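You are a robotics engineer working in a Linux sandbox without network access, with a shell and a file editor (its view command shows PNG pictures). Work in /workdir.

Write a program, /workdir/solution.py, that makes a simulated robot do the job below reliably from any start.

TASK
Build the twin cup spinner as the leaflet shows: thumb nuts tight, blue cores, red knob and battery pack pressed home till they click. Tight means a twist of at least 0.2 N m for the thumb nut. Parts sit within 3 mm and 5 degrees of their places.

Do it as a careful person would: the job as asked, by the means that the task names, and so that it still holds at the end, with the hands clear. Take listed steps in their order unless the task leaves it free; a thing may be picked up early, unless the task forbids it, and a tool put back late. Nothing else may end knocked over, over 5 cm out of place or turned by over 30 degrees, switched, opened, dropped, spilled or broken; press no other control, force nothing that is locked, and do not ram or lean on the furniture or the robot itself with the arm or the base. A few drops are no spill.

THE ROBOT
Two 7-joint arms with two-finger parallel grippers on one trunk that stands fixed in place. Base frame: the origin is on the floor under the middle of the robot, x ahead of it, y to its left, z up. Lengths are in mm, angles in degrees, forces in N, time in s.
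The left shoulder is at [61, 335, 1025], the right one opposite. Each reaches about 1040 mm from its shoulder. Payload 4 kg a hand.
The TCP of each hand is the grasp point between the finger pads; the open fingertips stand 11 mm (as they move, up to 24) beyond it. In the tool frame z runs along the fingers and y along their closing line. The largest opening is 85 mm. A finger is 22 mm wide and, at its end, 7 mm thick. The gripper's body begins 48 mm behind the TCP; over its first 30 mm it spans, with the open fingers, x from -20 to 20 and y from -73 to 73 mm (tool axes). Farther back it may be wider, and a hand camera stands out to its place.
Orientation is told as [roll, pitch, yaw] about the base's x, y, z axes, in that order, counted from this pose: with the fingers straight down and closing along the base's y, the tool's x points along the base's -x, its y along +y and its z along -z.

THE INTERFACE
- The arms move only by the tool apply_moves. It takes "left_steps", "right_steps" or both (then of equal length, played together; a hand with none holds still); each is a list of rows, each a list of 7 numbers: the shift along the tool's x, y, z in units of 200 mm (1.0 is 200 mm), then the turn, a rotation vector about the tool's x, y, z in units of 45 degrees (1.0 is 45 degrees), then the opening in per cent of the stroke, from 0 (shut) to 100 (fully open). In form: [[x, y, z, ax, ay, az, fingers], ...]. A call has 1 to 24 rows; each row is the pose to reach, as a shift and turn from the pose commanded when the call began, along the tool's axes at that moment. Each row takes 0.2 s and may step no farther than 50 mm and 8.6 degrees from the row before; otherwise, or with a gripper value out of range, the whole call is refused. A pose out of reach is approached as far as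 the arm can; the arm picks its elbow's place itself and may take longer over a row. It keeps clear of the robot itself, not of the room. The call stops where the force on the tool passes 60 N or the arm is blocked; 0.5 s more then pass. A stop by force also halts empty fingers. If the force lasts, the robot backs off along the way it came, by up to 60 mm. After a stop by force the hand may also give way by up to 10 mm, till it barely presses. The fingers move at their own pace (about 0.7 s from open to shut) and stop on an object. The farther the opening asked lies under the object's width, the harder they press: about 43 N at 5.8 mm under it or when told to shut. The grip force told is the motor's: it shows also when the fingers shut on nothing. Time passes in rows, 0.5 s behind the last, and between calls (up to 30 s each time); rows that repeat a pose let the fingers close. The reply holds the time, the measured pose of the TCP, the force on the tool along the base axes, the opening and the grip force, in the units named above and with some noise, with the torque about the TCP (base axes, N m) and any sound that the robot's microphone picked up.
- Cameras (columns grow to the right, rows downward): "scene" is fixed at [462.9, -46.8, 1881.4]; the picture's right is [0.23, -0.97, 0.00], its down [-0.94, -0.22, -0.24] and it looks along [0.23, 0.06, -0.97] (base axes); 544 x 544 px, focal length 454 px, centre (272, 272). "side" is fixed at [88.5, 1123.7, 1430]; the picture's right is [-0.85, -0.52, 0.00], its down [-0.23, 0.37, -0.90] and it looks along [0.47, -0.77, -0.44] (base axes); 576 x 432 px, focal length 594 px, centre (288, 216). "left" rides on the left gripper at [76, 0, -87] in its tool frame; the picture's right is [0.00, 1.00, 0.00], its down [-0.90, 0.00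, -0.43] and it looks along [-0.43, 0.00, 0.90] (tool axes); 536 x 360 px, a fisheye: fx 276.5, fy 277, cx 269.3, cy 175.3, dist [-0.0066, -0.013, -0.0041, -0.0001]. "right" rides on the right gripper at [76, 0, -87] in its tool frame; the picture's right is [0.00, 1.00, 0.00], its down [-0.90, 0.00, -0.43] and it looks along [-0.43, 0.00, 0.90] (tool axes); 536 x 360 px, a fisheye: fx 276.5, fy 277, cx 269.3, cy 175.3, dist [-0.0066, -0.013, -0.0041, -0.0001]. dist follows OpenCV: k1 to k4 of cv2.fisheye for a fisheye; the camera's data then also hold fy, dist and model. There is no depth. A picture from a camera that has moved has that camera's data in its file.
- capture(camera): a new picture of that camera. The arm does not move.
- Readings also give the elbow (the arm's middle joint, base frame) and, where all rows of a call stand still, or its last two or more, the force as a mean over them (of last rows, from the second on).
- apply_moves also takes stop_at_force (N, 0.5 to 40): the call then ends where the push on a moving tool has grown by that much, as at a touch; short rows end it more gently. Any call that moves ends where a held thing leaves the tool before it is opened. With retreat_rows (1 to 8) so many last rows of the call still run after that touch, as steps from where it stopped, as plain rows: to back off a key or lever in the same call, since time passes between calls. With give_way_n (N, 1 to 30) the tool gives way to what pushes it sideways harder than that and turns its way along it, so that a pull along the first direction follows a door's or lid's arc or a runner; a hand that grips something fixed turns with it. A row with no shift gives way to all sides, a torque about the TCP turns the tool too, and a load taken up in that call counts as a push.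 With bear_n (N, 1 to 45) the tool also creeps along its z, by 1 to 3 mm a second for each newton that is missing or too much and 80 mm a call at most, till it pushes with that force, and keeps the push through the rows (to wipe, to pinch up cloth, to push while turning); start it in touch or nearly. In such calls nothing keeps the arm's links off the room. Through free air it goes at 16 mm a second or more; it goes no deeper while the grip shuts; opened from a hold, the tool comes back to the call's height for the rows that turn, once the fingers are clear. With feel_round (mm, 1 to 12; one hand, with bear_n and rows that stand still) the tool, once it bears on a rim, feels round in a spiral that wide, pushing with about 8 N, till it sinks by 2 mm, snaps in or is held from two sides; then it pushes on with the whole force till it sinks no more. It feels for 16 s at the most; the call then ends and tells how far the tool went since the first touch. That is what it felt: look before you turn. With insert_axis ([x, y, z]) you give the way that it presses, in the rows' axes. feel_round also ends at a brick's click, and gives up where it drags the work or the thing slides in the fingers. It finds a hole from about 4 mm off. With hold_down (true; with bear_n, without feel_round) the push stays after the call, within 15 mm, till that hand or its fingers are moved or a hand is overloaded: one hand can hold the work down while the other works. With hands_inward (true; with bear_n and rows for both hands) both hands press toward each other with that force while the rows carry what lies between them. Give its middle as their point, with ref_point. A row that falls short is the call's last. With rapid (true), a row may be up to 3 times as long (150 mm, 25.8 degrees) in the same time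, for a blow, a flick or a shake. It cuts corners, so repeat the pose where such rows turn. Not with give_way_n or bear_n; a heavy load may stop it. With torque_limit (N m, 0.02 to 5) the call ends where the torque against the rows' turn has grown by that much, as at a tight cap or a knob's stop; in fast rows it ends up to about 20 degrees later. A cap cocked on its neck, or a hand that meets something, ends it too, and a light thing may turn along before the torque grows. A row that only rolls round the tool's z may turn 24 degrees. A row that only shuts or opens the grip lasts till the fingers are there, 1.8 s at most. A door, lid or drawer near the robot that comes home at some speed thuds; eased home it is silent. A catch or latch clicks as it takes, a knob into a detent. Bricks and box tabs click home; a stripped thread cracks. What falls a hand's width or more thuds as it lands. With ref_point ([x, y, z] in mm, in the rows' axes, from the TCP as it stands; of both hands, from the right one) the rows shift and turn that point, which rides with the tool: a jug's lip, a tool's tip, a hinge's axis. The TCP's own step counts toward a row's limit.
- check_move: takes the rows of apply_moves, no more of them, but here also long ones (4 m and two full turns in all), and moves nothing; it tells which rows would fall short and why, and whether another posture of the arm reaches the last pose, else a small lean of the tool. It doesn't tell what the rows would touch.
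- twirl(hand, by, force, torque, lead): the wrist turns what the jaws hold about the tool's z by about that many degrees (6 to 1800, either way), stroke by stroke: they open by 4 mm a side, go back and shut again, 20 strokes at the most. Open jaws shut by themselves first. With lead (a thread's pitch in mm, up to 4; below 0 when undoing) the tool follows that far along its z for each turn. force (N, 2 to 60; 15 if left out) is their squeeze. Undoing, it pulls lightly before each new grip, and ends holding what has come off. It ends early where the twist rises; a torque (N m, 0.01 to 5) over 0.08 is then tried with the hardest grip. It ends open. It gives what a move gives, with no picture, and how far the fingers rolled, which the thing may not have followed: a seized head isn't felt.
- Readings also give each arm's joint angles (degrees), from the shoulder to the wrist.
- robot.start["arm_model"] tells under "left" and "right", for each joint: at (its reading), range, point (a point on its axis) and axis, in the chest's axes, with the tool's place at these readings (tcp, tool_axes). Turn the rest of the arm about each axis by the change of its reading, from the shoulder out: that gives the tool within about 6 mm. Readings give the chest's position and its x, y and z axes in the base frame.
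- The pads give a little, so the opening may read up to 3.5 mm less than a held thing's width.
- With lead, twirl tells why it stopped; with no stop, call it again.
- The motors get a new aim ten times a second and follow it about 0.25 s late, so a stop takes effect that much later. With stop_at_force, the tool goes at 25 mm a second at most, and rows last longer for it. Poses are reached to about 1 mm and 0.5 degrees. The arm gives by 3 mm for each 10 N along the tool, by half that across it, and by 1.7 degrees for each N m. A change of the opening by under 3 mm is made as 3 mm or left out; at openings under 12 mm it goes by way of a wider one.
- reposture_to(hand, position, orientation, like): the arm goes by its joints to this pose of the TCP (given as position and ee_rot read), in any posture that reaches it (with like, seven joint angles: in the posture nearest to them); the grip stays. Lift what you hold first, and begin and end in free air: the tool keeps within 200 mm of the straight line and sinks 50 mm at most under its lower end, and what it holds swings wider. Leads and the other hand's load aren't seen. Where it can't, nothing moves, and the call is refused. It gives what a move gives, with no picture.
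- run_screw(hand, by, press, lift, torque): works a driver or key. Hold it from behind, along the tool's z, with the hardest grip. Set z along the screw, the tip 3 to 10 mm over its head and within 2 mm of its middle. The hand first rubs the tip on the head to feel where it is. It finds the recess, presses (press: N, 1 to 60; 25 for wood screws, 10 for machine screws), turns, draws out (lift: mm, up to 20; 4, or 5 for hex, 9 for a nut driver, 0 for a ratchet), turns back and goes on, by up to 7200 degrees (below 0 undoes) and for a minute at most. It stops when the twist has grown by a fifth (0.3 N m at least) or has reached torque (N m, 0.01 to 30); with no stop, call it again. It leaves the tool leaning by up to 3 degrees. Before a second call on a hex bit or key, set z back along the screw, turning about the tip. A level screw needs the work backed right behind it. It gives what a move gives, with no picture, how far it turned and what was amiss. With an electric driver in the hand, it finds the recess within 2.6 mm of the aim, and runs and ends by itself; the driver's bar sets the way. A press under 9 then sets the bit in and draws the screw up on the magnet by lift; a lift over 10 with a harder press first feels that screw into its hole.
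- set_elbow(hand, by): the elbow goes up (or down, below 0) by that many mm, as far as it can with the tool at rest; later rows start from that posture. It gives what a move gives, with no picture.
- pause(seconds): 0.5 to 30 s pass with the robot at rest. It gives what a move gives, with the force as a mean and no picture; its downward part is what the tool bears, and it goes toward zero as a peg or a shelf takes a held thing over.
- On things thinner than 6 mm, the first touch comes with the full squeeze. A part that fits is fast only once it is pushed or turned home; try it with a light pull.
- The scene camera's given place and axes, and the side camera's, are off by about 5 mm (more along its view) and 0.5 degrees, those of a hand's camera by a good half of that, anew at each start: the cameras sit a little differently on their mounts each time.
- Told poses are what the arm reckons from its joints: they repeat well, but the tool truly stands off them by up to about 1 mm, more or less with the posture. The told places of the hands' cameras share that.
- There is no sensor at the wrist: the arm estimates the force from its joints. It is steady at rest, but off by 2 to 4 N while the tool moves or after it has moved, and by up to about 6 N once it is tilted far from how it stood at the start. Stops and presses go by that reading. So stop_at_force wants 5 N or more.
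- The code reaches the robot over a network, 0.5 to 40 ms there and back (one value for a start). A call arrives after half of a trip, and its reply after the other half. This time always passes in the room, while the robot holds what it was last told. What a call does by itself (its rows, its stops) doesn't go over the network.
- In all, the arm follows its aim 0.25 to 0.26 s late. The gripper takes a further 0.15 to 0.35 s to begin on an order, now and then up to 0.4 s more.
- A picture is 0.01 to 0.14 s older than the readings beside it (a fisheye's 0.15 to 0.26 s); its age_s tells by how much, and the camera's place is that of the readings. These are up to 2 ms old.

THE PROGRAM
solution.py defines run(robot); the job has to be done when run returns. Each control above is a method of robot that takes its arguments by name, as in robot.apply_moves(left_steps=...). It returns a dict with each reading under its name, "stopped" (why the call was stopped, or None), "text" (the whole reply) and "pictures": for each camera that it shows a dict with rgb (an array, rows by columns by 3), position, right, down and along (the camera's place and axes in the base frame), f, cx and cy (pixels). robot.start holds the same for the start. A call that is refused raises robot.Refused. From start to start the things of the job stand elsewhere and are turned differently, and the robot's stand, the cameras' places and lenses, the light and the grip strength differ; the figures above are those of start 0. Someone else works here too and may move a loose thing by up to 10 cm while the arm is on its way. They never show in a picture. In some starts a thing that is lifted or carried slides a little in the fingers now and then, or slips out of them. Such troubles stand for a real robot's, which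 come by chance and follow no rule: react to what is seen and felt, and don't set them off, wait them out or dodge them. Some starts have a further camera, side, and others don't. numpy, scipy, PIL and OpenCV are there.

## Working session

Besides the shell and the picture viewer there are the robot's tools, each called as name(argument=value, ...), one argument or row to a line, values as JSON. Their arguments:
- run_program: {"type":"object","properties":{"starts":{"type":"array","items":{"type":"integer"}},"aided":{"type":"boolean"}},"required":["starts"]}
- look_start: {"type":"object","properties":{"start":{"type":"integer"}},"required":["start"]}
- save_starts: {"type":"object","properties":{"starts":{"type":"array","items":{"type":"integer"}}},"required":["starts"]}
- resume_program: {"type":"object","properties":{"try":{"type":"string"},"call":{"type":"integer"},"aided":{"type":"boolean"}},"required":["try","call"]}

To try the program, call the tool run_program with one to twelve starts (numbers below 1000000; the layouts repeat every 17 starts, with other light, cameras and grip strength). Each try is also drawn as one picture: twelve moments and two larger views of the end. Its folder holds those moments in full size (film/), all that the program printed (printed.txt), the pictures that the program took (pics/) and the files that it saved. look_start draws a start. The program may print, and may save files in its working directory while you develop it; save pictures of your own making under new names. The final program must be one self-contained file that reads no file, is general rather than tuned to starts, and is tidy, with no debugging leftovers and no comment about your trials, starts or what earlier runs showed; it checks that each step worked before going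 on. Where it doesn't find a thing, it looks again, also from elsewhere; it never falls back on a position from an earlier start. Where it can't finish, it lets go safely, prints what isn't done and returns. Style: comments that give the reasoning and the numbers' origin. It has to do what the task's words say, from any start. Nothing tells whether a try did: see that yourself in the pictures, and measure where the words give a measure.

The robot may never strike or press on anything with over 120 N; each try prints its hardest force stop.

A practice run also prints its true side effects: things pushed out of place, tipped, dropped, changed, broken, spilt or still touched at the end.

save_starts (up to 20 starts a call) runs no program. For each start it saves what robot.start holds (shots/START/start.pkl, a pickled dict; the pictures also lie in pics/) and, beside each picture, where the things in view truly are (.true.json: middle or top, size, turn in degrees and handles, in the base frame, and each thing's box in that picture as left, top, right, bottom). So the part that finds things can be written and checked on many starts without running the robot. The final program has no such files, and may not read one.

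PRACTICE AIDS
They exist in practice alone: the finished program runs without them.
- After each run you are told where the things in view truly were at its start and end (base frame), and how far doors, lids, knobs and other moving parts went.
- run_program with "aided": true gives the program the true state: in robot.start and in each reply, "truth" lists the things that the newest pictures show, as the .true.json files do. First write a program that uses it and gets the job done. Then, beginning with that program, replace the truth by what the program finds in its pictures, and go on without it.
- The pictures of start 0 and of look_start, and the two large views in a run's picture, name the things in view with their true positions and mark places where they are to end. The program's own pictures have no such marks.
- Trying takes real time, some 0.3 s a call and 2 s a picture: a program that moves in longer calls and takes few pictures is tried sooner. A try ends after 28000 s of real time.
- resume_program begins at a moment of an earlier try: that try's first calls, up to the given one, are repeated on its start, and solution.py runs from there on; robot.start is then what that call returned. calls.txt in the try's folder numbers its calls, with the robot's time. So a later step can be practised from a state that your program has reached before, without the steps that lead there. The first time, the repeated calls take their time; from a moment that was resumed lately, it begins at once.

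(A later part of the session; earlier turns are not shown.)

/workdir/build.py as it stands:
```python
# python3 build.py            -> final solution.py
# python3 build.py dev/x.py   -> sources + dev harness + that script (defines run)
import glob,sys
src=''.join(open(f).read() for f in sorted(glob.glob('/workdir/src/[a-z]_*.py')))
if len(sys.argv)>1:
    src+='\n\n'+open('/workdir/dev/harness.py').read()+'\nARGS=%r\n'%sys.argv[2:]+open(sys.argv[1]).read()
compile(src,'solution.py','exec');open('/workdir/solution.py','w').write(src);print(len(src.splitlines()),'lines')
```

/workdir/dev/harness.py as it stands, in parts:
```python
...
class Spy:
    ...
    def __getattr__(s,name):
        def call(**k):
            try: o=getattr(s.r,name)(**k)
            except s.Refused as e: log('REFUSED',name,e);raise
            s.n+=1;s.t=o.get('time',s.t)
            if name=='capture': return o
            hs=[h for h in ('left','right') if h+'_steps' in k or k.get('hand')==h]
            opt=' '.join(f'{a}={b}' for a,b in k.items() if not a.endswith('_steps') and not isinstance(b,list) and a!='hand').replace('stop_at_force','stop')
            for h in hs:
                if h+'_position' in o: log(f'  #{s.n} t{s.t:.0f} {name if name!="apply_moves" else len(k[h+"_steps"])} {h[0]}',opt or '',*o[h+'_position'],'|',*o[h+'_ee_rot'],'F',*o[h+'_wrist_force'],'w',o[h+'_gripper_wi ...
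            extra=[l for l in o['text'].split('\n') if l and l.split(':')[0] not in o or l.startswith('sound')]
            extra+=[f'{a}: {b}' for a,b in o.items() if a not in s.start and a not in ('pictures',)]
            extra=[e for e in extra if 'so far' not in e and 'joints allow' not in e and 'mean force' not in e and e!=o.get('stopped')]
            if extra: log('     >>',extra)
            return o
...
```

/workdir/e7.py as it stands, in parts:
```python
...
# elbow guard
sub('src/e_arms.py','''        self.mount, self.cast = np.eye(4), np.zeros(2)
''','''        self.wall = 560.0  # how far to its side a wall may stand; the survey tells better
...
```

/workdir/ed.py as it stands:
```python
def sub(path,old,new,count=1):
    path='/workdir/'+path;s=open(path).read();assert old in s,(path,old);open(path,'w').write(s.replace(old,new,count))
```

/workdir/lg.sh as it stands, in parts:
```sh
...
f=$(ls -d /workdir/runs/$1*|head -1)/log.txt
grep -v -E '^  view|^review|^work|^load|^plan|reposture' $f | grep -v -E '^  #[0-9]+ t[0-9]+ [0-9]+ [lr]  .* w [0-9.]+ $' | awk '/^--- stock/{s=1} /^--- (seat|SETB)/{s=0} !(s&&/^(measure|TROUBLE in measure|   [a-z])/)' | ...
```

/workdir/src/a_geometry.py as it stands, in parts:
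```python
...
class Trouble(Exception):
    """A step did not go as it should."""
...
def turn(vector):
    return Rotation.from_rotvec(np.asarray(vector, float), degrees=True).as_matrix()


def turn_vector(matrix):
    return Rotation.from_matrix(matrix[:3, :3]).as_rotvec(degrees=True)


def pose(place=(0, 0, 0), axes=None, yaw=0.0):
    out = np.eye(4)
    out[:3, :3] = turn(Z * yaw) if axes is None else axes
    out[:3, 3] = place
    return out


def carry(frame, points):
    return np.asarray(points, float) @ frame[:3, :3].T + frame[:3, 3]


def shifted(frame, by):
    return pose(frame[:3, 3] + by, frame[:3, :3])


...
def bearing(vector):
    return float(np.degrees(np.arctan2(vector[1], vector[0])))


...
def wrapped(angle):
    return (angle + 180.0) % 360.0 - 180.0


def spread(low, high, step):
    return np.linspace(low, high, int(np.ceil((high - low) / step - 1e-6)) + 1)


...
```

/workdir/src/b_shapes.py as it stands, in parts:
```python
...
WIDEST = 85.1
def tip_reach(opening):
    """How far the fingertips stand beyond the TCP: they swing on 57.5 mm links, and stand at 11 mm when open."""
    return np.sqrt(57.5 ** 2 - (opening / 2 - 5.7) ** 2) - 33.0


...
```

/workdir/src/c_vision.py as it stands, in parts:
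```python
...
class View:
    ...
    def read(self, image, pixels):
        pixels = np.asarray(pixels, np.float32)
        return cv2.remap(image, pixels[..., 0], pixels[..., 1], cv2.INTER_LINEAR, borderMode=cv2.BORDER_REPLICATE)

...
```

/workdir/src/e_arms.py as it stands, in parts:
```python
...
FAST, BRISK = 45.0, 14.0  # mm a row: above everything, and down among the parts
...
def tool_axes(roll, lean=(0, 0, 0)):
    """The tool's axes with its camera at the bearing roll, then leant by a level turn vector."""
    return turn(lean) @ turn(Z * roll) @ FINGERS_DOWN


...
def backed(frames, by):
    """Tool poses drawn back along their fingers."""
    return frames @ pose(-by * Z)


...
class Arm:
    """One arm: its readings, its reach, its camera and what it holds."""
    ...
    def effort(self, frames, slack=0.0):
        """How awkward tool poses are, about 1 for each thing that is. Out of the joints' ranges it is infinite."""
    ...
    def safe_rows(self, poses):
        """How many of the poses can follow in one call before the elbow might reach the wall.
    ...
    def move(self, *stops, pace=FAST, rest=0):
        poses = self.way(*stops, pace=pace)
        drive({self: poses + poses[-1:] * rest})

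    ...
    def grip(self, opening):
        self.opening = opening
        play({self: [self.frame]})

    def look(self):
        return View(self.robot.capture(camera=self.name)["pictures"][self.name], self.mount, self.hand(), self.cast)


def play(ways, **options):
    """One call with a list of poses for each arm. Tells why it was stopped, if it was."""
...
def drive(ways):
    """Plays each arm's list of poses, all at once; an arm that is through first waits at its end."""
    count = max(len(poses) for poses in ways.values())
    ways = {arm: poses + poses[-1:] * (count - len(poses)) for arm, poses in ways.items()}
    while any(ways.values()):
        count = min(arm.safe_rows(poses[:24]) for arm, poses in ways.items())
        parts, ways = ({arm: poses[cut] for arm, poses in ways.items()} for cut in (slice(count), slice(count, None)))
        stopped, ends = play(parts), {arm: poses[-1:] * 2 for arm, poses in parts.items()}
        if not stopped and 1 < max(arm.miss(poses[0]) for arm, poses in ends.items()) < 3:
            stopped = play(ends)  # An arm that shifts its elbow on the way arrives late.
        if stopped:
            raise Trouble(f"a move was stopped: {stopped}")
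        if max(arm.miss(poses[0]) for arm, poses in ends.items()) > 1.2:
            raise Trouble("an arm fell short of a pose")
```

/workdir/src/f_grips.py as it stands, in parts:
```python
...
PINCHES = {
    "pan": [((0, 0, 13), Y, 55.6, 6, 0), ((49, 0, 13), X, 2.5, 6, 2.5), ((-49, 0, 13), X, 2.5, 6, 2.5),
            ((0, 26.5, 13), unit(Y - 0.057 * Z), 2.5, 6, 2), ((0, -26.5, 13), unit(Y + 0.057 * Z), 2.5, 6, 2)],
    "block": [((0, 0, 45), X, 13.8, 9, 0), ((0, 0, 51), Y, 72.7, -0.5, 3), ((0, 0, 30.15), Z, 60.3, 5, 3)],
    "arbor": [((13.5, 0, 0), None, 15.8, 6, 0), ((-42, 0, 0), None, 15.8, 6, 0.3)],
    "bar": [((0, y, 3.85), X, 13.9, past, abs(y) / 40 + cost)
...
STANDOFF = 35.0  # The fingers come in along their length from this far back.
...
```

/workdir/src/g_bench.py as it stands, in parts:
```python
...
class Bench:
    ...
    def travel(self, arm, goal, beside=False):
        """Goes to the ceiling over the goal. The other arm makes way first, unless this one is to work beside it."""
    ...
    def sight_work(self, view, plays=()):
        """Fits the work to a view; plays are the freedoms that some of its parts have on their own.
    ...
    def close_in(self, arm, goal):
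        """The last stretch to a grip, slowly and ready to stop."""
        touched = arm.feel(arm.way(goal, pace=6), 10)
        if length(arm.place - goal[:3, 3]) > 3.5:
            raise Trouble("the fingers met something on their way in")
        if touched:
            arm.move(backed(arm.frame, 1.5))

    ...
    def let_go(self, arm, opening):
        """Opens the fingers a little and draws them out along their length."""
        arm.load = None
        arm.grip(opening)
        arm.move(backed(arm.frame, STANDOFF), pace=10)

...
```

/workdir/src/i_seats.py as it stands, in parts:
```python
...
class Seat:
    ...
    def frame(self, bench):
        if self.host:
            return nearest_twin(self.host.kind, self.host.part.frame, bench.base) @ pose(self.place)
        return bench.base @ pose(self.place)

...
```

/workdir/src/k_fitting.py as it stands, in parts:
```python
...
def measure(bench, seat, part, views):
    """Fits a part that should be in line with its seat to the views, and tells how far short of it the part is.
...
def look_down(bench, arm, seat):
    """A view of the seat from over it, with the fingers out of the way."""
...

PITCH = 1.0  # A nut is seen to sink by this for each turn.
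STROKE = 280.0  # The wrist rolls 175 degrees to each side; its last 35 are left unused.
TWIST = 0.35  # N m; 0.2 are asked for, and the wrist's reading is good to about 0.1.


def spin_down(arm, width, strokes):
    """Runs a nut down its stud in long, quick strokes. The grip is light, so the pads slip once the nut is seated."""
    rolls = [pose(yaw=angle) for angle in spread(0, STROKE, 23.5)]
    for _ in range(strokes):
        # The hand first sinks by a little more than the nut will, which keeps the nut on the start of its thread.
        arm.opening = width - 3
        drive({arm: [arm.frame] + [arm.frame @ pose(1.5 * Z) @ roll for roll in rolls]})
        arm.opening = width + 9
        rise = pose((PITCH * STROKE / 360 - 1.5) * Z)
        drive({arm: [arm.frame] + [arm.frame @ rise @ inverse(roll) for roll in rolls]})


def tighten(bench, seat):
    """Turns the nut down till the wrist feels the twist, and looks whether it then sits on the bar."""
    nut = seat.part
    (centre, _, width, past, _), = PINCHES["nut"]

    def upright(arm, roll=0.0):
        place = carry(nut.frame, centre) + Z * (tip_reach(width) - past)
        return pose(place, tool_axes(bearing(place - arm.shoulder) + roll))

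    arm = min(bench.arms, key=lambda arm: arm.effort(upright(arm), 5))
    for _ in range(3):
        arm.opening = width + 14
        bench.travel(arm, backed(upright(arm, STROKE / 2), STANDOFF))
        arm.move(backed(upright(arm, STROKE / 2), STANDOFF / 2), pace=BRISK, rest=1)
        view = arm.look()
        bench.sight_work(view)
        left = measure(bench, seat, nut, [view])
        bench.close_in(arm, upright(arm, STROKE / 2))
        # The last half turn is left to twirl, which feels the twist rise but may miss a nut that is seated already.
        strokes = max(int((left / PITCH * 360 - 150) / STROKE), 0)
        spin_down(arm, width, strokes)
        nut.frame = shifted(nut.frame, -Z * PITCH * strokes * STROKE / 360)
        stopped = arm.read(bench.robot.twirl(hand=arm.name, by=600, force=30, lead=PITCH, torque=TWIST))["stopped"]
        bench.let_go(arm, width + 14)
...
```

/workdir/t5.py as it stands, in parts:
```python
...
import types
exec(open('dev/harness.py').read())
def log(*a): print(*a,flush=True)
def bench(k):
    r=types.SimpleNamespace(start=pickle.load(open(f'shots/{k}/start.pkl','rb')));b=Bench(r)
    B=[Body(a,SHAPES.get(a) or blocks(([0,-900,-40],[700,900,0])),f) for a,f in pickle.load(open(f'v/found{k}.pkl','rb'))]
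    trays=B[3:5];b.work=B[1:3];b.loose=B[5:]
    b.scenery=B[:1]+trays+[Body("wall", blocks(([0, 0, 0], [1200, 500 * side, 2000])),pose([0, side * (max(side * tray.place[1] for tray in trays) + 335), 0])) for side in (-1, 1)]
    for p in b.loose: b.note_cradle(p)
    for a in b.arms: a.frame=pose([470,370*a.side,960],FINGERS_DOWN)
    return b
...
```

```bash
cd /workdir && cat > dev/nut2.py <<'EOF'
def run(robot):
    spy=Spy(robot);a=Arm(spy,'left')
    def show(tag,r): print(tag,'yaw',r['left_ee_rot'][2],'z',r['left_position'][2],'T',*r['left_wrist_torque'],'F',*r['left_wrist_force'],'w',r['left_gripper_width'],'G',r['left_grasp_force'],'j7',r['left_joint angles'][6],r['stopped'] or '',r.get('heard') or '',r.get('fingers rolled',''),r.get('strokes',''),r['time'],file=out,flush=True)
    out=open('nut.txt','w')
    def go(rolls,o,**k):
        return a.read(spy.apply_moves(left_steps=[[0,0,0,0,0,x/45,o/WIDEST*100] for x in rolls],**k))
    show('start',a.read(spy.pause(seconds=1)))
    show('shut',go([0],0))
    show('fast',go(list(spread(0,230,23)),0))
    show('open',go([0],35));show('back',go(list(-spread(0,230,23)),35))
    show('shut',go([0],0))
    for n in range(36): show('roll %d'%(4*n+4),go([4,4,4],0))
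    show('open',go([0],35));show('back',go(list(-spread(0,144,23)),35))
    for lim in (0.2,0.25,0.3,0.35):
        show('shut',go([0],0))
        y=a.frame
        show('limit %.2f'%lim,go(list(spread(0,92,4)),0,torque_limit=lim))
        d=turn_vector(inverse(y)@a.frame)[2]
        show('pause',a.read(spy.pause(seconds=1)))
        show('open',go([0],35));show('back',go(list(-spread(0,max(d,1),23)),35))
    for tq in (0.25,0.3):
        show('twirl %.2f'%tq,a.read(spy.twirl(hand='left',by=200,force=30,lead=1.0,torque=tq)))
EOF
python3 build.py dev/nut2.py
```

```text
2534 lines
```

resume_program(
  try="036_start27",
  call=324,
)

```text
start 27: the program ran to its end; ended at 706 s after 66 calls; force stops 0; side effects: none; picture: runs/038_start27/film.png
truly, at the start (base frame, mm): spinner base middle [725.0, 134.0, 790.0], turned -84.0 degrees; pink drip pan middle [649.0, 525.0, 757.0], turned -86.0 degrees; bearing block middle [763.0, -80.0, 778.0], turned -90.0 degrees; clamp bar middle [763.0, -180.0, 762.0], turned -90.0 degrees; white arbor middle [808.0, 470.0, 771.0], turned -115.0 degrees; yellow gear middle [628.0, -87.0, 796.0], turned 93.0 degrees; pink drip pan middle [658.0, 395.0, 757.0], turned -86.0 degrees; bearing block middle [763.0, -130.0, 778.0], turned -90.0 degrees; clamp bar middle [763.0, -227.0, 762.0], turned -90.0 degrees; white arbor middle [863.0, 474.0, 771.0], turned -113.0 degrees; yellow gear middle [628.0, -152.0, 796.0], turned 93.0 degrees; spinner motor middle [585.0, -283.0, 791.0], turned 57.0 degrees; gear guard middle [765.0, -285.0, 801.0], turned -90.0 degrees; blue cup core middle [729.0, 525.0, 792.0], turned 178.0 degrees; blue cup core middle [737.0, 405.0, 792.0], turned 176.0 degrees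; thumb nut middle [544.0, 594.0, 747.0], turned -41.0 degrees
truly, at the end (base frame, mm): spinner base middle [603.0, 124.0, 790.0], turned -90.0 degrees; pink drip pan middle [558.0, 227.0, 765.0], turned -90.0 degrees; bearing block middle [603.0, 79.0, 786.0], turned -90.0 degrees; clamp bar middle [604.0, 159.0, 820.0], turned -90.0 degrees; white arbor middle [558.0, 147.0, 808.0], turned 0.0 degrees; yellow gear middle [628.0, -87.0, 796.0], turned 99.0 degrees; pink drip pan middle [649.0, 228.0, 765.0], turned -90.0 degrees; bearing block middle [603.0, 159.0, 786.0], turned -90.0 degrees; clamp bar middle [602.0, 79.0, 820.0], turned -90.0 degrees; white arbor middle [647.0, 148.0, 808.0], turned 0.0 degrees; yellow gear middle [628.0, -152.0, 796.0], turned 98.0 degrees; spinner motor middle [585.0, -283.0, 791.0], turned 57.0 degrees; gear guard middle [771.0, -373.0, 793.0], turned -90.0 degrees; blue cup core middle [730.0, 525.0, 792.0], turned 3.0 degrees; blue cup core middle [737.0, 405.0, 792.0], turned 3.0 degrees; thumb nut middle [544.0, 594.0, 747.0], turned -41.0 degrees
```

```bash
cd /workdir; cat runs/038_start27/nut.txt | cut -c1-200
```

```text
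start yaw -55.8 z 851.9 T 0.04 -0.07 0.0 F 0.2 0.4 -0.1 w 34.4 G 0.1 j7 -114.6     595.1
shut yaw -55.8 z 852.0 T 0.01 -0.01 -0.07 F -2.6 0.1 0.4 w 26.0 G 31.1 j7 -114.6     596.4
fast yaw 73.7 z 851.5 T -0.11 -0.11 0.1 F -4.5 -2.2 -0.9 w 26.0 G 31.5 j7 67.9     600.6
open yaw 74.2 z 851.6 T 0.0 -0.21 -0.02 F -0.9 0.4 -1.1 w 34.8 G 0.1 j7 67.4     603.3
back yaw -55.8 z 850.8 T 0.08 -0.05 0.03 F -0.2 -0.2 -0.4 w 34.8 G 0.0 j7 -115.8     607.4
shut yaw -55.9 z 851.2 T 0.0 -0.05 0.07 F -1.4 -0.3 0.3 w 25.2 G 30.7 j7 -115.9     608.7
roll 4 yaw -59.6 z 851.2 T -0.07 0.0 0.1 F -1.4 -1.5 -1.0 w 25.2 G 30.8 j7 -112.4     609.8
roll 8 yaw -63.8 z 851.2 T -0.11 -0.01 0.1 F -2.0 -1.3 -0.1 w 25.2 G 30.8 j7 -108.4     610.9
roll 12 yaw -67.7 z 851.2 T -0.04 -0.02 0.07 F -2.1 -1.8 -0.9 w 25.2 G 30.7 j7 -104.8     612.1
roll 16 yaw -71.7 z 851.1 T -0.08 -0.02 0.03 F -1.6 -1.7 0.3 w 25.2 G 31.3 j7 -101.4     613.2
roll 20 yaw -75.7 z 851.1 T -0.02 -0.05 0.06 F -2.0 -2.3 0.4 w 25.2 G 30.9 j7 -97.6     614.3
roll 24 yaw -79.6 z 851.1 T -0.04 0.01 0.11 F -2.6 -1.6 0.0 w 25.2 G 30.8 j7 -93.9     615.4
roll 28 yaw -83.8 z 851.1 T -0.15 0.18 0.09 F -1.2 -1.8 -0.2 w 25.2 G 31.2 j7 -90.2     616.5
roll 32 yaw -87.5 z 851.1 T -0.08 0.12 0.22 F -1.2 -1.8 -0.2 w 25.2 G 30.6 j7 -86.6     617.6
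roll 36 yaw -91.7 z 851.1 T 0.04 0.13 0.2 F -1.4 -0.6 0.0 w 25.2 G 31.1 j7 -82.8     618.7
roll 40 yaw -95.6 z 851.1 T 0.02 -0.11 0.34 F -0.6 -0.1 -0.2 w 25.2 G 30.7 j7 -79.4     619.8
roll 44 yaw -99.4 z 851.1 T 0.08 0.08 0.24 F -0.9 -0.5 -0.3 w 25.2 G 31.0 j7 -75.4     621.0
roll 48 yaw -103.3 z 851.0 T -0.04 -0.28 0.22 F -1.1 0.6 -0.9 w 25.6 G 30.4 j7 -71.7     622.1
roll 52 yaw -107.3 z 850.9 T 0.15 -0.14 0.15 F -1.5 -1.2 -0.4 w 25.6 G 31.0 j7 -68.1     623.2
roll 56 yaw -111.5 z 850.9 T 0.15 -0.06 0.05 F -0.1 -0.1 -1.6 w 26.0 G 31.3 j7 -64.2     624.3
roll 60 yaw -115.8 z 850.9 T 0.06 -0.04 0.16 F -1.0 0.6 -0.4 w 26.0 G 30.4 j7 -60.1     625.4
roll 64 yaw -119.7 z 850.9 T 0.05 0.12 0.08 F -0.8 -1.0 -0.7 w 26.0 G 30.6 j7 -56.5     626.5
roll 68 yaw -123.8 z 850.9 T 0.03 -0.03 0.1 F -0.4 0.2 -0.8 w 25.6 G 31.2 j7 -52.8     627.6
roll 72 yaw -127.9 z 850.9 T -0.05 -0.19 0.14 F -0.5 0.3 -1.1 w 25.6 G 30.4 j7 -49.1     628.7
roll 76 yaw -131.5 z 850.8 T 0.04 0.0 0.13 F -0.6 0.2 -0.8 w 25.2 G 31.1 j7 -45.9     629.8
roll 80 yaw -135.6 z 850.8 T 0.12 -0.35 0.27 F -0.6 -0.1 -0.4 w 25.6 G 31.5 j7 -42.1     631.0
roll 84 yaw -139.4 z 850.8 T 0.11 -0.08 0.16 F -2.0 -0.8 0.0 w 25.6 G 30.8 j7 -38.7     632.1
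roll 88 yaw -143.5 z 850.8 T 0.04 -0.09 0.14 F 1.9 -1.0 -2.0 w 26.0 G 30.7 j7 -34.5     633.9
roll 92 yaw -147.7 z 850.9 T -0.13 -0.29 0.14 F 0.8 -1.1 -2.8 w 26.0 G 30.5 j7 -30.5     635.0
roll 96 yaw -151.6 z 850.9 T -0.08 -0.27 0.09 F 0.4 -0.1 -1.1 w 26.0 G 31.1 j7 -27.0     636.1
roll 100 yaw -155.7 z 851.1 T 0.0 -0.26 0.1 F -2.1 -0.5 0.5 w 25.6 G 31.4 j7 -23.2     637.3
roll 104 yaw -159.9 z 851.0 T 0.05 -0.34 0.09 F 0.4 -2.2 -0.6 w 25.2 G 30.2 j7 -19.4     638.4
roll 108 yaw -163.6 z 851.1 T 0.12 -0.27 0.19 F 0.7 -2.3 -0.9 w 25.2 G 30.9 j7 -15.9     639.5
roll 112 yaw -167.3 z 851.2 T 0.05 -0.05 0.2 F 0.4 -0.9 -0.9 w 25.6 G 30.4 j7 -12.6     640.6
roll 116 yaw -171.4 z 851.2 T -0.05 0.04 0.18 F -1.6 -1.2 -0.4 w 25.6 G 30.8 j7 -9.1     641.7
roll 120 yaw -175.5 z 851.2 T -0.04 -0.09 0.24 F -0.4 -1.7 -1.3 w 26.0 G 30.5 j7 -5.3     642.8
roll 124 yaw -179.6 z 851.4 T 0.1 -0.1 0.16 F 0.2 -1.3 -0.2 w 26.0 G 31.0 j7 -1.5     643.9
roll 128 yaw 176.2 z 851.5 T 0.09 -0.03 0.1 F 2.2 -2.6 -1.4 w 26.0 G 30.7 j7 2.3     645.0
roll 132 yaw 172.0 z 851.5 T 0.0 -0.04 0.05 F -1.3 -1.5 -1.1 w 25.6 G 31.5 j7 5.9     646.1
roll 136 yaw 168.2 z 851.6 T -0.2 -0.1 0.13 F -1.0 -1.4 -1.7 w 25.2 G 31.0 j7 9.4     647.3
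roll 140 yaw 164.3 z 851.8 T -0.06 -0.03 0.26 F -1.9 -1.7 -1.0 w 25.2 G 31.1 j7 13.6     648.4
roll 144 yaw 160.5 z 851.8 T -0.35 -0.06 0.29 F -0.5 -1.0 -2.9 w 25.6 G 30.5 j7 17.0     649.5
open yaw 160.0 z 851.3 T -0.1 -0.15 0.01 F -1.0 0.7 -1.0 w 34.4 G 0.0 j7 17.3     651.4
back yaw -55.9 z 851.3 T 0.2 -0.09 0.03 F -0.6 -1.5 -0.2 w 34.4 G 0.0 j7 -112.3     654.6
shut yaw -55.9 z 851.3 T 0.11 0.0 -0.04 F -1.6 -1.8 0.3 w 26.0 G 30.8 j7 -112.3     655.7
limit 0.20 yaw -57.1 z 851.3 T 0.15 0.09 -0.15 F 0.0 -0.6 -0.6 w 26.0 G 30.6 j7 -111.4 stopped in row 3 (left hand): the torque grew by the amount asked; the commanded pose is now the measured one    
pause yaw -56.9 z 851.3 T 0.13 0.19 -0.06 F -0.5 -1.3 0.0 w 26.0 G 30.2 j7 -111.6     658.3
open yaw -56.9 z 851.3 T 0.18 0.07 -0.01 F 0.0 -0.8 -0.6 w 34.8 G 0.0 j7 -111.6     659.2
back yaw -55.9 z 851.4 T 0.19 0.03 0.02 F -0.1 -1.0 -0.9 w 34.8 G 0.1 j7 -112.6     660.1
shut yaw -55.9 z 851.3 T 0.11 0.18 0.0 F 0.3 -0.8 -0.9 w 26.0 G 30.6 j7 -112.6     661.2
limit 0.25 yaw -58.1 z 851.2 T 0.23 -0.04 -0.1 F 0.2 -0.8 -1.0 w 26.0 G 30.6 j7 -110.6 stopped in row 3 (left hand): the torque grew by the amount asked; the commanded pose is now the measured one    
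pause yaw -57.8 z 851.2 T 0.1 0.17 -0.02 F 1.8 -1.2 -0.9 w 26.0 G 30.5 j7 -110.8     663.8
open yaw -57.8 z 851.2 T 0.21 0.03 0.04 F 0.2 -0.7 -1.0 w 34.8 G 0.0 j7 -110.9     665.1
back yaw -55.5 z 851.3 T 0.29 0.07 -0.08 F 0.0 -1.3 -1.1 w 34.8 G 0.1 j7 -113.1     666.0
shut yaw -55.5 z 851.3 T 0.37 -0.07 -0.06 F -0.7 -1.4 -0.6 w 26.0 G 30.8 j7 -113.2     667.1
limit 0.30 yaw -75.1 z 851.1 T 0.11 -0.14 -0.23 F -0.5 -0.1 -0.6 w 25.2 G 31.0 j7 -94.2 stopped in row 8 (left hand): the torque grew by the amount asked; the commanded pose is now the measured one   
pause yaw -74.8 z 851.1 T 0.07 0.05 -0.1 F 0.3 -0.3 -0.7 w 25.2 G 30.8 j7 -94.6     671.0
open yaw -74.8 z 851.2 T 0.11 -0.13 -0.03 F -0.4 -0.4 -0.7 w 35.2 G 0.1 j7 -94.6     672.1
back yaw -55.0 z 851.0 T 0.03 -0.09 -0.03 F -0.4 0.1 -0.9 w 35.2 G 0.0 j7 -113.3     673.2
shut yaw -55.0 z 850.9 T 0.15 -0.22 0.01 F -1.5 -0.4 -0.1 w 26.0 G 30.8 j7 -113.4     674.3
limit 0.35 yaw -74.4 z 850.5 T -0.08 -0.06 0.11 F 0.2 0.8 0.3 w 25.2 G 30.6 j7 -94.9 stopped in row 7 (left hand): the torque grew by the amount asked; the commanded pose is now the measured one    67
pause yaw -74.2 z 850.5 T -0.15 0.16 0.17 F 1.3 0.9 0.2 w 25.2 G 30.9 j7 -95.1     678.4
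open yaw -74.2 z 850.5 T -0.04 0.05 0.21 F 0.1 0.4 0.3 w 35.2 G 0.1 j7 -95.1     679.5
back yaw -54.9 z 850.9 T 0.23 -0.16 0.11 F -0.8 0.0 -0.4 w 35.2 G 0.0 j7 -113.1     680.6
twirl 0.25 yaw -77.1 z 850.8 T 0.03 0.0 0.1 F -0.8 0.3 -0.1 w 39.2 G 0.0 j7 -92.4 the twist at the wrist rose to the torque asked for  21.0 2 693.8
twirl 0.30 yaw 82.9 z 850.1 T 0.12 -0.36 0.04 F -1.4 -0.3 -0.2 w 38.8 G 0.1 j7 76.8   200.0 2 706.3
```

```bash
cd /workdir && cat > dev/nut2.py <<'EOF'
def run(robot):
    spy=Spy(robot);a=Arm(spy,'left')
    def show(tag,r): print(tag,'yaw',r['left_ee_rot'][2],'z',r['left_position'][2],'T',*r['left_wrist_torque'],'F',*r['left_wrist_force'],'w',r['left_gripper_width'],'G',r['left_grasp_force'],'j7',r['left_joint angles'][6],(r['stopped'] or '')[:40],r.get('heard') or '',r['time'],file=out,flush=True)
    out=open('nut.txt','w')
    def go(rolls,o,dz=0,**k):
        return a.read(spy.apply_moves(left_steps=[[0,0,dz/200,0,0,x/45,o/WIDEST*100] for x in rolls],**k))
    for n in range(3):
        go(list(spread(0,280,23.4)),35);show('undo',go(list(-spread(0,280,23.4)),0));go([0],35,-0.78)
    for lim in (0.15,0.18,0.21,0.25,0.25,0.25,0.25,0.25,0.25,0.25):
        go([0],0);y=a.frame
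        r=go(list(spread(0,184,8)),0,torque_limit=lim)
        d=turn_vector(inverse(y)@a.frame)[2];d+=360*(d<-20)
        show('limit %.2f rolled %.0f'%(lim,d),r)
        if r['stopped'] and lim>0.24:
            r=go(list(spread(0,48,8)),0,torque_limit=0.3);d=turn_vector(inverse(y)@a.frame)[2];d+=360*(d<-20)
            show('   more, rolled %.0f'%d,r)
        go([0]+list(-spread(0,max(d,1),23)),35,d/360)
EOF
python3 build.py dev/nut2.py
```

```text
2529 lines
```

resume_program(
  try="036_start27",
  call=324,
)

```text
start 27: the program ran to its end; ended at 727 s after 42 calls; force stops 0; side effects: none; picture: runs/039_start27/film.png
truly, at the start (base frame, mm): spinner base middle [725.0, 134.0, 790.0], turned -84.0 degrees; pink drip pan middle [649.0, 525.0, 757.0], turned -86.0 degrees; bearing block middle [763.0, -80.0, 778.0], turned -90.0 degrees; clamp bar middle [763.0, -180.0, 762.0], turned -90.0 degrees; white arbor middle [808.0, 470.0, 771.0], turned -115.0 degrees; yellow gear middle [628.0, -87.0, 796.0], turned 93.0 degrees; pink drip pan middle [658.0, 395.0, 757.0], turned -86.0 degrees; bearing block middle [763.0, -130.0, 778.0], turned -90.0 degrees; clamp bar middle [763.0, -227.0, 762.0], turned -90.0 degrees; white arbor middle [863.0, 474.0, 771.0], turned -113.0 degrees; yellow gear middle [628.0, -152.0, 796.0], turned 93.0 degrees; spinner motor middle [585.0, -283.0, 791.0], turned 57.0 degrees; gear guard middle [765.0, -285.0, 801.0], turned -90.0 degrees; blue cup core middle [729.0, 525.0, 792.0], turned 178.0 degrees; blue cup core middle [737.0, 405.0, 792.0], turned 176.0 degrees; thumb nut middle [544.0, 594.0, 747.0], turned -41.0 degrees
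truly, at the end (base frame, mm): spinner base middle [603.0, 124.0, 790.0], turned -90.0 degrees; pink drip pan middle [558.0, 227.0, 765.0], turned -90.0 degrees; bearing block middle [603.0, 79.0, 786.0], turned -90.0 degrees; clamp bar middle [604.0, 159.0, 820.0], turned -90.0 degrees; white arbor middle [558.0, 147.0, 808.0], turned 0.0 degrees; yellow gear middle [628.0, -87.0, 796.0], turned 99.0 degrees; pink drip pan middle [649.0, 228.0, 765.0], turned -90.0 degrees; bearing block middle [603.0, 159.0, 786.0], turned -90.0 degrees; clamp bar middle [602.0, 79.0, 820.0], turned -90.0 degrees; white arbor middle [647.0, 148.0, 808.0], turned 0.0 degrees; yellow gear middle [628.0, -152.0, 796.0], turned 98.0 degrees; spinner motor middle [585.0, -283.0, 791.0], turned 57.0 degrees; gear guard middle [771.0, -373.0, 793.0], turned -90.0 degrees; blue cup core middle [730.0, 525.0, 792.0], turned 3.0 degrees; blue cup core middle [737.0, 405.0, 792.0], turned 3.0 degrees; thumb nut middle [544.0, 594.0, 747.0], turned -41.0 degrees
```

```bash
cd /workdir; cat runs/039_start27/nut.txt | cut -c1-200
```

```text
undo yaw -55.6 z 852.2 T -0.01 -0.01 0.0 F -2.8 -1.5 0.8 w 25.2 G 31.0 j7 -115.0   604.7
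undo yaw -55.8 z 852.5 T -0.04 0.06 -0.05 F -2.4 -1.7 1.0 w 25.6 G 31.5 j7 -114.8   616.3
undo yaw -55.9 z 853.2 T -0.05 -0.14 -0.01 F -1.9 -0.4 -0.6 w 26.0 G 30.8 j7 -116.3   628.0
limit 0.15 rolled 63 yaw -118.8 z 853.3 T -0.06 -0.29 0.1 F -1.3 0.9 -0.5 w 26.0 G 30.9 j7 -57.8 stopped in row 10 (left hand): the torqu  633.4
limit 0.18 rolled 135 yaw 168.7 z 853.0 T 0.1 -0.11 0.02 F -0.9 -0.1 0.9 w 26.0 G 30.8 j7 11.3 stopped in row 19 (left hand): the torqu  643.0
limit 0.21 rolled 57 yaw -113.1 z 852.2 T -0.1 -0.07 0.13 F -0.3 0.1 0.2 w 25.2 G 30.7 j7 -57.8 stopped in row 9 (left hand): the torque  650.2
limit 0.25 rolled 184 yaw 120.4 z 851.2 T 0.05 -0.08 0.04 F -1.3 -1.7 -3.1 w 25.2 G 30.8 j7 61.3   659.9
limit 0.25 rolled 184 yaw 120.2 z 851.6 T 0.03 0.12 -0.09 F -2.5 -1.3 -0.3 w 25.2 G 30.8 j7 62.6   671.1
limit 0.25 rolled 184 yaw 119.6 z 850.4 T -0.1 0.0 -0.08 F -1.7 -0.3 0.9 w 25.2 G 30.6 j7 63.9   683.1
limit 0.25 rolled 184 yaw 120.2 z 850.3 T -0.05 -0.15 0.04 F -1.7 0.0 -0.2 w 25.6 G 31.2 j7 64.0   694.4
limit 0.25 rolled 107 yaw -162.7 z 849.4 T 0.29 -0.19 -0.03 F -1.5 -0.8 -0.4 w 25.6 G 30.4 j7 -7.8 stopped in row 15 (left hand): the torqu  705.3
   more, rolled 137 yaw 167.4 z 848.9 T -0.07 -0.17 -0.09 F -1.3 1.5 0.9 w 25.2 G 30.7 j7 20.4 stopped in row 6 (left hand): the torque  707.4
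limit 0.25 rolled 17 yaw -72.9 z 847.8 T -0.03 0.03 -0.13 F -1.5 -0.1 -0.1 w 25.2 G 31.1 j7 -94.3 stopped in row 4 (left hand): the torque  714.0
   more, rolled 19 yaw -74.7 z 847.8 T 0.06 -0.32 0.02 F -1.3 -0.3 -0.5 w 25.2 G 30.5 j7 -92.6 stopped in row 3 (left hand): the torque  715.1
limit 0.25 rolled 68 yaw -123.2 z 847.6 T 0.11 0.02 0.14 F 0.0 0.7 -0.5 w 25.2 G 31.2 j7 -45.1 stopped in row 10 (left hand): the torqu  721.1
   more, rolled 115 yaw -170.8 z 847.2 T -0.09 0.05 0.25 F -0.2 0.7 0.6 w 25.6 G 31.0 j7 0.5   723.8
```

```bash
cd /workdir && F() { sed -n "$2" runs/$1/log.txt | sed 's/stopped in row/row/; s/ (right hand)//; s/ (left hand)//; s/; the commanded pose is now the measured one//; s/  */ /g' | cut -c1-170; }; grep -n "^   nut" runs/036_start27/log.txt | head -4; F 036_start27 '436,458p'; echo; grep -n "^   battery" runs/036_start29/log.txt;  F 036_start29 '1325,1350p'; grep -n set_elbow runs/036_start2*/log.txt | cut -c1-150
```

```text
49:   nut [767.71 356.4  747.91] y63.4 t0.0 
50:   nut [563.09 350.76 741.7 ] y24.5 t15.6 
51:   nut [577.87 543.02 747.94] y-1.5 t0.0 
52:   nut [542.83 594.16 739.94] y110.3 t0.0
 #241 t394 4 r 577.5 77.4 873.4 | -0.7 -0.5 179.8 F -0.1 -1.6 -1.9 w 22.0 
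 #242 t395 3 r 577.6 77.7 891.2 | -0.5 -0.6 179.8 F -0.1 -0.2 -0.4 w 84.8 
 view 70 right
work [602.22 124.74 756.51] y-90.0 t0.1 moved [-0.1 0.17 0.05] [-0.04 0.08 -0.04] 0.75/1267 0.4s
measure bar left 0.01 [-0.66 -0. 0. ] [ 0.01 -0.11 -0.02] 0.72/135
=== STATE 7 call 243 t 395 real 832
--- seat 8 nut
plan nut left cost 2.9 w 25.3 open 35/33 at [0.57 0.21 5.55] | lean 10 roll -97 far 703 | lean 10 roll -90 far 672 2.4s
plan nut left cost 3.3 w 25.3 open 39/33 at [-0.17 0.2 7.52] | lean 9 roll -25 far 465 | lean 10 roll -60 far 697 1.7s
plan nut left cost 1.2 w 25.3 open 39/33 at [0. 0. 5.5] | lean 0 roll 9 far 561 | lean 0 roll -30 far 656 1.9s
plan nut left cost 1.4 w 25.3 open 39/33 at [0. 0. 5.5] | lean 0 roll -20 far 550 | lean 0 roll -60 far 656 2.5s
 #244 t408 14 r 439.5 -400.9 1173.9 | -0.4 0.0 -180.0 F -0.4 0.1 -2.1 w 84.8 
 #245 t410 9 l 577.7 542.8 877.4 | -0.3 -0.2 -171.7 F -1.4 -0.4 -0.6 w 85.2 
 view 71 left
review nut [578.67 542.59 747.99] y-1.5 t0.0 moved [ 0.82 -0.4 0.04] [0. 0. 0.] 0.76/78 0.1s
 #247 t412 6 l 578.5 542.5 812.5 | 0.0 0.3 -171.7 F -0.8 0.4 -0.5 w 39.6 
 view 72 left
review nut [578.49 542.31 748.04] y-1.5 t0.0 moved [-0.18 -0.29 0.06] [0. 0. 0.] 0.80/90 0.1s
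 #249 t414 6 l stop=10 579.1 542.3 777.8 | 0.3 0.0 -171.4 F -1.4 -0.3 -0.6 w 39.6 
 #250 t416 1 l 579.1 542.3 777.9 | 0.3 0.1 -171.4 F -1.4 -0.4 -0.5 w 0.0 
TROUBLE in fit_part the fingers closed on 0 mm, which is not the nut
--- SETBACK the fingers closed on 0 mm, which is not the nut @ build fit_part fetch take
 #252 t418 1 l 579.1 542.3 778.0 | 0.3 0.1 -171.4 F -1.5 -0.4 -0.6 w 0.0 

47:   battery [ 561.75 -439.67  767.22] y178.9 t106.8 
755:   battery [ 561.95 -440.5   767.5 ] y-178.8 t107.3 
824:   battery [ 561.95 -440.39  767.38] y-179.0 t106.9 
1405:   battery [849.94 -54.29 739.97] y27.8 t0.0
 #625 t1341 6 l stop=10 745.7 -132.0 776.8 | 0.1 -39.8 -0.7 F -1.2 -1.8 0.5 w 36.8 
 #626 t1342 1 l 746.1 -131.8 777.3 | 0.1 -39.9 -0.8 F 0.9 0.0 0.4 w 32.0 
 #627 t1343 4 l 745.6 -132.0 792.0 | 0.1 -39.9 -0.8 F 0.4 -2.0 -1.0 w 32.0 
 #628 t1345 5 l 745.6 -132.7 904.7 | 0.1 -39.9 -0.8 F -0.5 0.1 -0.3 w 32.0 
 #629 t1350 24 l 774.2 -123.1 912.3 | -35.0 26.3 76.2 F -1.8 -3.6 -2.4 w 32.0 
 #630 t1353 11 l 786.1 -119.9 898.5 | 0.1 50.0 119.7 F 0.1 -2.8 -0.2 w 32.0 
 view 162 left
load battery moved (tool axes) [-1.14 -0.08 1.78] [-0.04 2.15 0.05] 0.82/57 0.1s
 #632 t1355 8 l 786.4 -120.3 799.0 | -0.3 47.8 120.3 F -1.3 -2.7 0.4 w 32.0 
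 #633 t1358 11 l stop=6 787.5 -121.1 774.6 | -0.2 48.1 119.8 F -3.3 -3.7 2.7 w 32.0 
 #634 t1360 1 l 787.4 -121.0 774.3 | -0.1 48.2 119.8 F -3.1 -3.5 -0.4 w 40.0 
 #635 t1362 4 l 774.2 -98.1 795.3 | 0.2 47.8 120.0 F 0.4 -3.3 -0.3 w 40.0 
plan battery right cost 2.4 w 47.6 open 62/56 at [ 1.04 0. 17.14] | lean 15 roll 30 far 681 | lean 15 roll 90 far 491 0.1s
 #636 t1363 4 l 773.8 -98.3 889.2 | 0.3 47.6 120.1 F -1.2 -4.4 0.2 w 40.0 
 #637 t1366 14 l 461.2 367.3 1155.3 | 2.8 2.3 176.2 F 2.6 -0.4 -0.6 w 40.0 
 #638 t1367 2 l 440.0 400.1 1175.3 | -0.2 -0.2 179.8 F 1.1 1.6 0.0 w 40.0 
 #639 t1371 11 r 753.3 -161.6 915.1 | -0.8 13.8 -152.7 F 0.3 1.7 -1.5 w 85.2 
 #640 t1372 2 r 782.1 -139.2 889.3 | 0.2 14.6 -150.2 F 0.6 0.9 -1.2 w 85.2 
 view 163 right
review battery [ 793.8 -130.34 739.94] y29.8 t0.0 moved [ 0.74 2.14 -0.06] [-0. 0. -0.08] 0.71/72 0.1s
 #642 t1374 7 r 782.3 -135.9 812.4 | -0.3 15.2 -150.2 F -1.2 0.9 -0.5 w 62.0 
 view 164 right
TROUBLE in review the battery is not where it was seen
TROUBLE in fit_part the battery is not where it was seen
--- SETBACK the battery is not where it was seen @ build fit_part fetch take review doubt
 #645 t1377 1 r 782.3 -135.9 812.3 | -0.3 15.3 -150.3 F -1.1 1.0 -0.5 w 71.2 
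runs/036_start27/log.txt:737:  #432 t1126 set_elbow r by=150 626.5 -421.0 1025.0 | 0.1 16.7 179.8 F -0.6 -0.1 -0.1 w 84.8 J -12.1 25.8 -1.9 79.5 -2.3 
runs/036_start27/log.txt:741:  #435 t1128 set_elbow r by=150 720.4 -429.9 950.6 | 0.2 24.9 -179.7 F 0.1 -0.2 0.1 w 84.8 J -12.4 37.1 -2.9 77.3 -3.9 41
runs/036_start27/log.txt:777:  #447 t1153 set_elbow r by=150 570.1 -429.7 950.5 | 0.3 25.0 -179.6 F -0.9 -0.4 0.5 w 84.8 J -17.0 19.8 -2.8 107.5 -10.4
runs/036_start27/log.txt:904:  #534 t1455 set_elbow r by=150 665.2 -400.6 924.5 | 0.2 25.4 -180.0 F -2.5 0.7 2.3 w 84.8 J -11.1 31.6 -3.8 93.3 -2.8 30
runs/036_start27/log.txt:1008:  #597 t1729 set_elbow r by=150 710.1 -399.4 919.9 | -0.4 25.0 179.9 F -2.8 0.5 1.8 w 84.8 J -9.1 37.1 -1.9 83.5 -4.3 34
runs/036_start27/log.txt:1044:  #609 t1759 set_elbow r by=150 560.2 -399.6 920.9 | 0.3 24.9 -179.8 F -1.4 0.5 1.8 w 84.8 J -14.8 20.9 -5.3 112.8 -6.0 
runs/036_start28/log.txt:1354:  #705 t1763 set_elbow r by=150 703.5 -202.3 883.4 | 0.1 45.0 -119.8 F -3.0 0.7 0.8 w 85.2 J -13.2 47.4 -11.2 85.5 -53.9
```

```bash
cd /workdir
cat > /tmp/e.py <<'EOF'
from ed import sub
s=open('src/k_fitting.py').read()
i=s.index('PITCH = 1.0')
s=s[:i]+'''PITCH = 1.0  # A nut is seen to sink by this for each turn.
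STROKE = 280.0  # The wrist rolls 175 degrees to each side; its last 35 are left unused.
# 0.2 N m are asked for. On a free nut the wrist's estimate strays by up to that much, and with a weak grip the pads
# slip over the nut's corners from 0.3 N m on; so the twist that tells a seated nut has to lie between the two.
TWIST = 0.25


def roll(arm, angle, step, sink=0.0, **options):
    """Works the fingers, sinks, and rolls about the tool's axis. Tells whether the twist ended the roll."""
    rolls = [arm.frame @ pose(sink * Z, yaw=np.sign(angle) * part) for part in spread(0, abs(angle), step)]
    stopped = play({arm: [arm.frame] + rolls}, **options)
    if stopped and "torque" not in stopped:
        raise Trouble(f"the turning of a nut was stopped: {stopped}")
    return bool(stopped)


def spin_down(arm, width, strokes):
    """Runs a nut down its stud in long, quick strokes. The grip is light, so the pads slip if the nut is seated."""
    for _ in range(strokes):
        # The hand first sinks by a little more than the nut will, which keeps the nut on the start of its thread.
        arm.opening = width - 3
        roll(arm, STROKE, 23.5, 1.5)
        arm.opening = width + 9
        roll(arm, -STROKE, 23.5, PITCH * STROKE / 360 - 1.5)


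def wring(arm, width, rest):
    """Turns a nut home in slow strokes with the hardest grip; it should be seated after rest degrees.

    Tells whether it is tight: whether two fresh grips in a row have met the twist within a quarter turn.
    """
    start, proofs = arm.frame, 0
    for _ in range(7):
        arm.grip(0)
        felt = roll(arm, 176, 8, torque_limit=TWIST)
        proofs = proofs + 1 if felt and turn_vector(inverse(start) @ arm.frame)[2] % 360 < 90 else 0
        if felt:
            # The estimate may be too high. So the hand goes on till the twist has doubled, or the pads have slipped
            # over one of the twelve corners and given all that they can.
            roll(arm, 48, 8, torque_limit=TWIST)
        turned = (turn_vector(inverse(start) @ arm.frame)[2] + 20) % 360 - 20
        rest -= turned
        if proofs >= 2 and rest < 120:
            return True
        arm.opening = width + 9
        roll(arm, -max(turned, 1), 23.5)
        arm.move(start)
    return False


def tighten(bench, seat):
    """Turns the nut down till the wrist feels the twist, and looks whether it then sits on the bar."""
    nut = seat.part
    (centre, _, width, past, _), = PINCHES["nut"]

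    def upright(arm):
        place = carry(nut.frame, centre) + Z * (tip_reach(width) - past)
        return pose(place, tool_axes(bearing(place - arm.shoulder) + STROKE / 2))

    arm = min(bench.arms, key=lambda arm: arm.effort(upright(arm) @ pose(yaw=STROKE / 2), 5))
    for _ in range(3):
        arm.opening = width + 14
        bench.travel(arm, backed(upright(arm), STANDOFF))
        arm.move(backed(upright(arm), STANDOFF / 2), pace=BRISK, rest=1)
        view = arm.look()
        bench.sight_work(view)
        rest = measure(bench, seat, nut, [view]) / PITCH * 360
        bench.close_in(arm, upright(arm))
        # The last of the way is left to slow strokes, since quick ones would jerk the base once the nut is seated.
        strokes = max(int((rest - 150) / STROKE), 0)
        spin_down(arm, width, strokes)
        nut.frame = shifted(nut.frame, -Z * PITCH * strokes * STROKE / 360)
        tight = wring(arm, width, rest - strokes * STROKE)
        bench.let_go(arm, width + 14)
        nut.frame = seat.frame(bench)
        if measure(bench, seat, nut, [look_down(bench, arm, seat)]) < 1.6 and tight:
            seat.done = True
            return
    raise Trouble("a nut won't come tight")
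'''
open('src/k_fitting.py','w').write(s)
sub('src/e_arms.py','''    while any(ways.values()):
        count = min(arm.safe_rows(poses[:24]) for arm, poses in ways.items())
        parts, ways = ({arm: poses[cut] for arm, poses in ways.items()} for cut in (slice(count), slice(count, None)))
        stopped''','''    last = 0
    while True:
        # Each call begins with the last pose of the one before, which the arm may have lagged behind.
        first = last
        last = first + min(arm.safe_rows(poses[first:first + 24]) for arm, poses in ways.items()) - 1
        parts = {arm: poses[first:last + 1] for arm, poses in ways.items()}
        stopped''')
sub('src/e_arms.py','''            raise Trouble("an arm fell short of a pose")
''','''            raise Trouble("an arm fell short of a pose")
        if last >= count - 1:
            return
''')
sub('dev/harness.py',"""'w',o[h+'_gripper_width'],""","""'w',o[h+'_gripper_width'],*(['G',o[h+'_grasp_force'],'Tz',o[h+'_wrist_torque'][2],'j7',o[h+'_joint angles'][6]] if 'torque_limit' in k else []),""")
EOF
PYTHONPATH=. python3 /tmp/e.py; sed -n '/^def drive/,$p' src/e_arms.py
```

```text
def drive(ways):
    """Plays each arm's list of poses, all at once; an arm that is through first waits at its end."""
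    count = max(len(poses) for poses in ways.values())
    ways = {arm: poses + poses[-1:] * (count - len(poses)) for arm, poses in ways.items()}
    last = 0
    while True:
        # Each call begins with the last pose of the one before, which the arm may have lagged behind.
        first = last
        last = first + min(arm.safe_rows(poses[first:first + 24]) for arm, poses in ways.items()) - 1
        parts = {arm: poses[first:last + 1] for arm, poses in ways.items()}
        stopped, ends = play(parts), {arm: poses[-1:] * 2 for arm, poses in parts.items()}
        if not stopped and 1 < max(arm.miss(poses[0]) for arm, poses in ends.items()) < 3:
            stopped = play(ends)  # An arm that shifts its elbow on the way arrives late.
        if stopped:
            raise Trouble(f"a move was stopped: {stopped}")
        if max(arm.miss(poses[0]) for arm, poses in ends.items()) > 1.2:
            raise Trouble("an arm fell short of a pose")
        if last >= count - 1:
            return
```

```bash
cd /workdir && cat > /tmp/e.py <<'EOF'
from ed import sub
sub('src/k_fitting.py','''    start, proofs = arm.frame, 0
    for _ in range(7):
        arm.grip(0)
        felt = roll(arm, 176, 8, torque_limit=TWIST)
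        proofs = proofs + 1 if felt and turn_vector(inverse(start) @ arm.frame)[2] % 360 < 90 else 0
''','''    start, proofs = arm.frame, 0

    def turned():
        return max(wrapped(turn_vector(inverse(start) @ arm.frame)[2] - 120) + 120, 1)

    for _ in range(7):
        arm.grip(0)
        felt = roll(arm, 176, 8, torque_limit=TWIST)
        proofs = proofs + 1 if felt and turned() < 90 else 0
''')
sub('src/k_fitting.py','''        turned = (turn_vector(inverse(start) @ arm.frame)[2] + 20) % 360 - 20
        rest -= turned
''','''        rest -= turned()
''')
sub('src/k_fitting.py','''        roll(arm, -max(turned, 1), 23.5)
''','''        roll(arm, -turned(), 23.5)
''')
EOF
PYTHONPATH=. python3 /tmp/e.py; cat > dev/nut2.py <<'EOF'
def run(robot):
    spy=Spy(robot);a=Arm(spy,'left');a.opening=34
    print(wring(a,25.3,290))
    a.grip(39);f=a.frame
    a.move(backed(f,35),pace=10)
    g=shifted(a.frame,[-100,200,150])@pose(yaw=100)
    a.wall=480
    a.move(shifted(a.frame,[0,0,100]),g,pace=20)
EOF
python3 build.py dev/nut2.py
```

```text
2561 lines
```

resume_program(
  try="036_start27",
  call=324,
)

```text
start 27: the program ran to its end; ended at 636 s after 21 calls; force stops 0; side effects: none; picture: runs/040_start27/film.png
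truly, at the start (base frame, mm): spinner base middle [725.0, 134.0, 790.0], turned -84.0 degrees; pink drip pan middle [649.0, 525.0, 757.0], turned -86.0 degrees; bearing block middle [763.0, -80.0, 778.0], turned -90.0 degrees; clamp bar middle [763.0, -180.0, 762.0], turned -90.0 degrees; white arbor middle [808.0, 470.0, 771.0], turned -115.0 degrees; yellow gear middle [628.0, -87.0, 796.0], turned 93.0 degrees; pink drip pan middle [658.0, 395.0, 757.0], turned -86.0 degrees; bearing block middle [763.0, -130.0, 778.0], turned -90.0 degrees; clamp bar middle [763.0, -227.0, 762.0], turned -90.0 degrees; white arbor middle [863.0, 474.0, 771.0], turned -113.0 degrees; yellow gear middle [628.0, -152.0, 796.0], turned 93.0 degrees; spinner motor middle [585.0, -283.0, 791.0], turned 57.0 degrees; gear guard middle [765.0, -285.0, 801.0], turned -90.0 degrees; blue cup core middle [729.0, 525.0, 792.0], turned 178.0 degrees; blue cup core middle [737.0, 405.0, 792.0], turned 176.0 degrees; thumb nut middle [544.0, 594.0, 747.0], turned -41.0 degrees
truly, at the end (base frame, mm): spinner base middle [603.0, 124.0, 790.0], turned -90.0 degrees; pink drip pan middle [558.0, 227.0, 765.0], turned -90.0 degrees; bearing block middle [603.0, 79.0, 786.0], turned -90.0 degrees; clamp bar middle [604.0, 159.0, 820.0], turned -90.0 degrees; white arbor middle [558.0, 147.0, 808.0], turned 0.0 degrees; yellow gear middle [628.0, -87.0, 796.0], turned 99.0 degrees; pink drip pan middle [649.0, 228.0, 765.0], turned -90.0 degrees; bearing block middle [603.0, 159.0, 786.0], turned -90.0 degrees; clamp bar middle [602.0, 79.0, 820.0], turned -90.0 degrees; white arbor middle [647.0, 148.0, 808.0], turned 0.0 degrees; yellow gear middle [628.0, -152.0, 796.0], turned 98.0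 degrees; spinner motor middle [585.0, -283.0, 791.0], turned 57.0 degrees; gear guard middle [771.0, -373.0, 793.0], turned -90.0 degrees; blue cup core middle [730.0, 525.0, 792.0], turned 3.0 degrees; blue cup core middle [737.0, 405.0, 792.0], turned 3.0 degrees; thumb nut middle [544.0, 594.0, 747.0], turned -41.0 degrees
True
```

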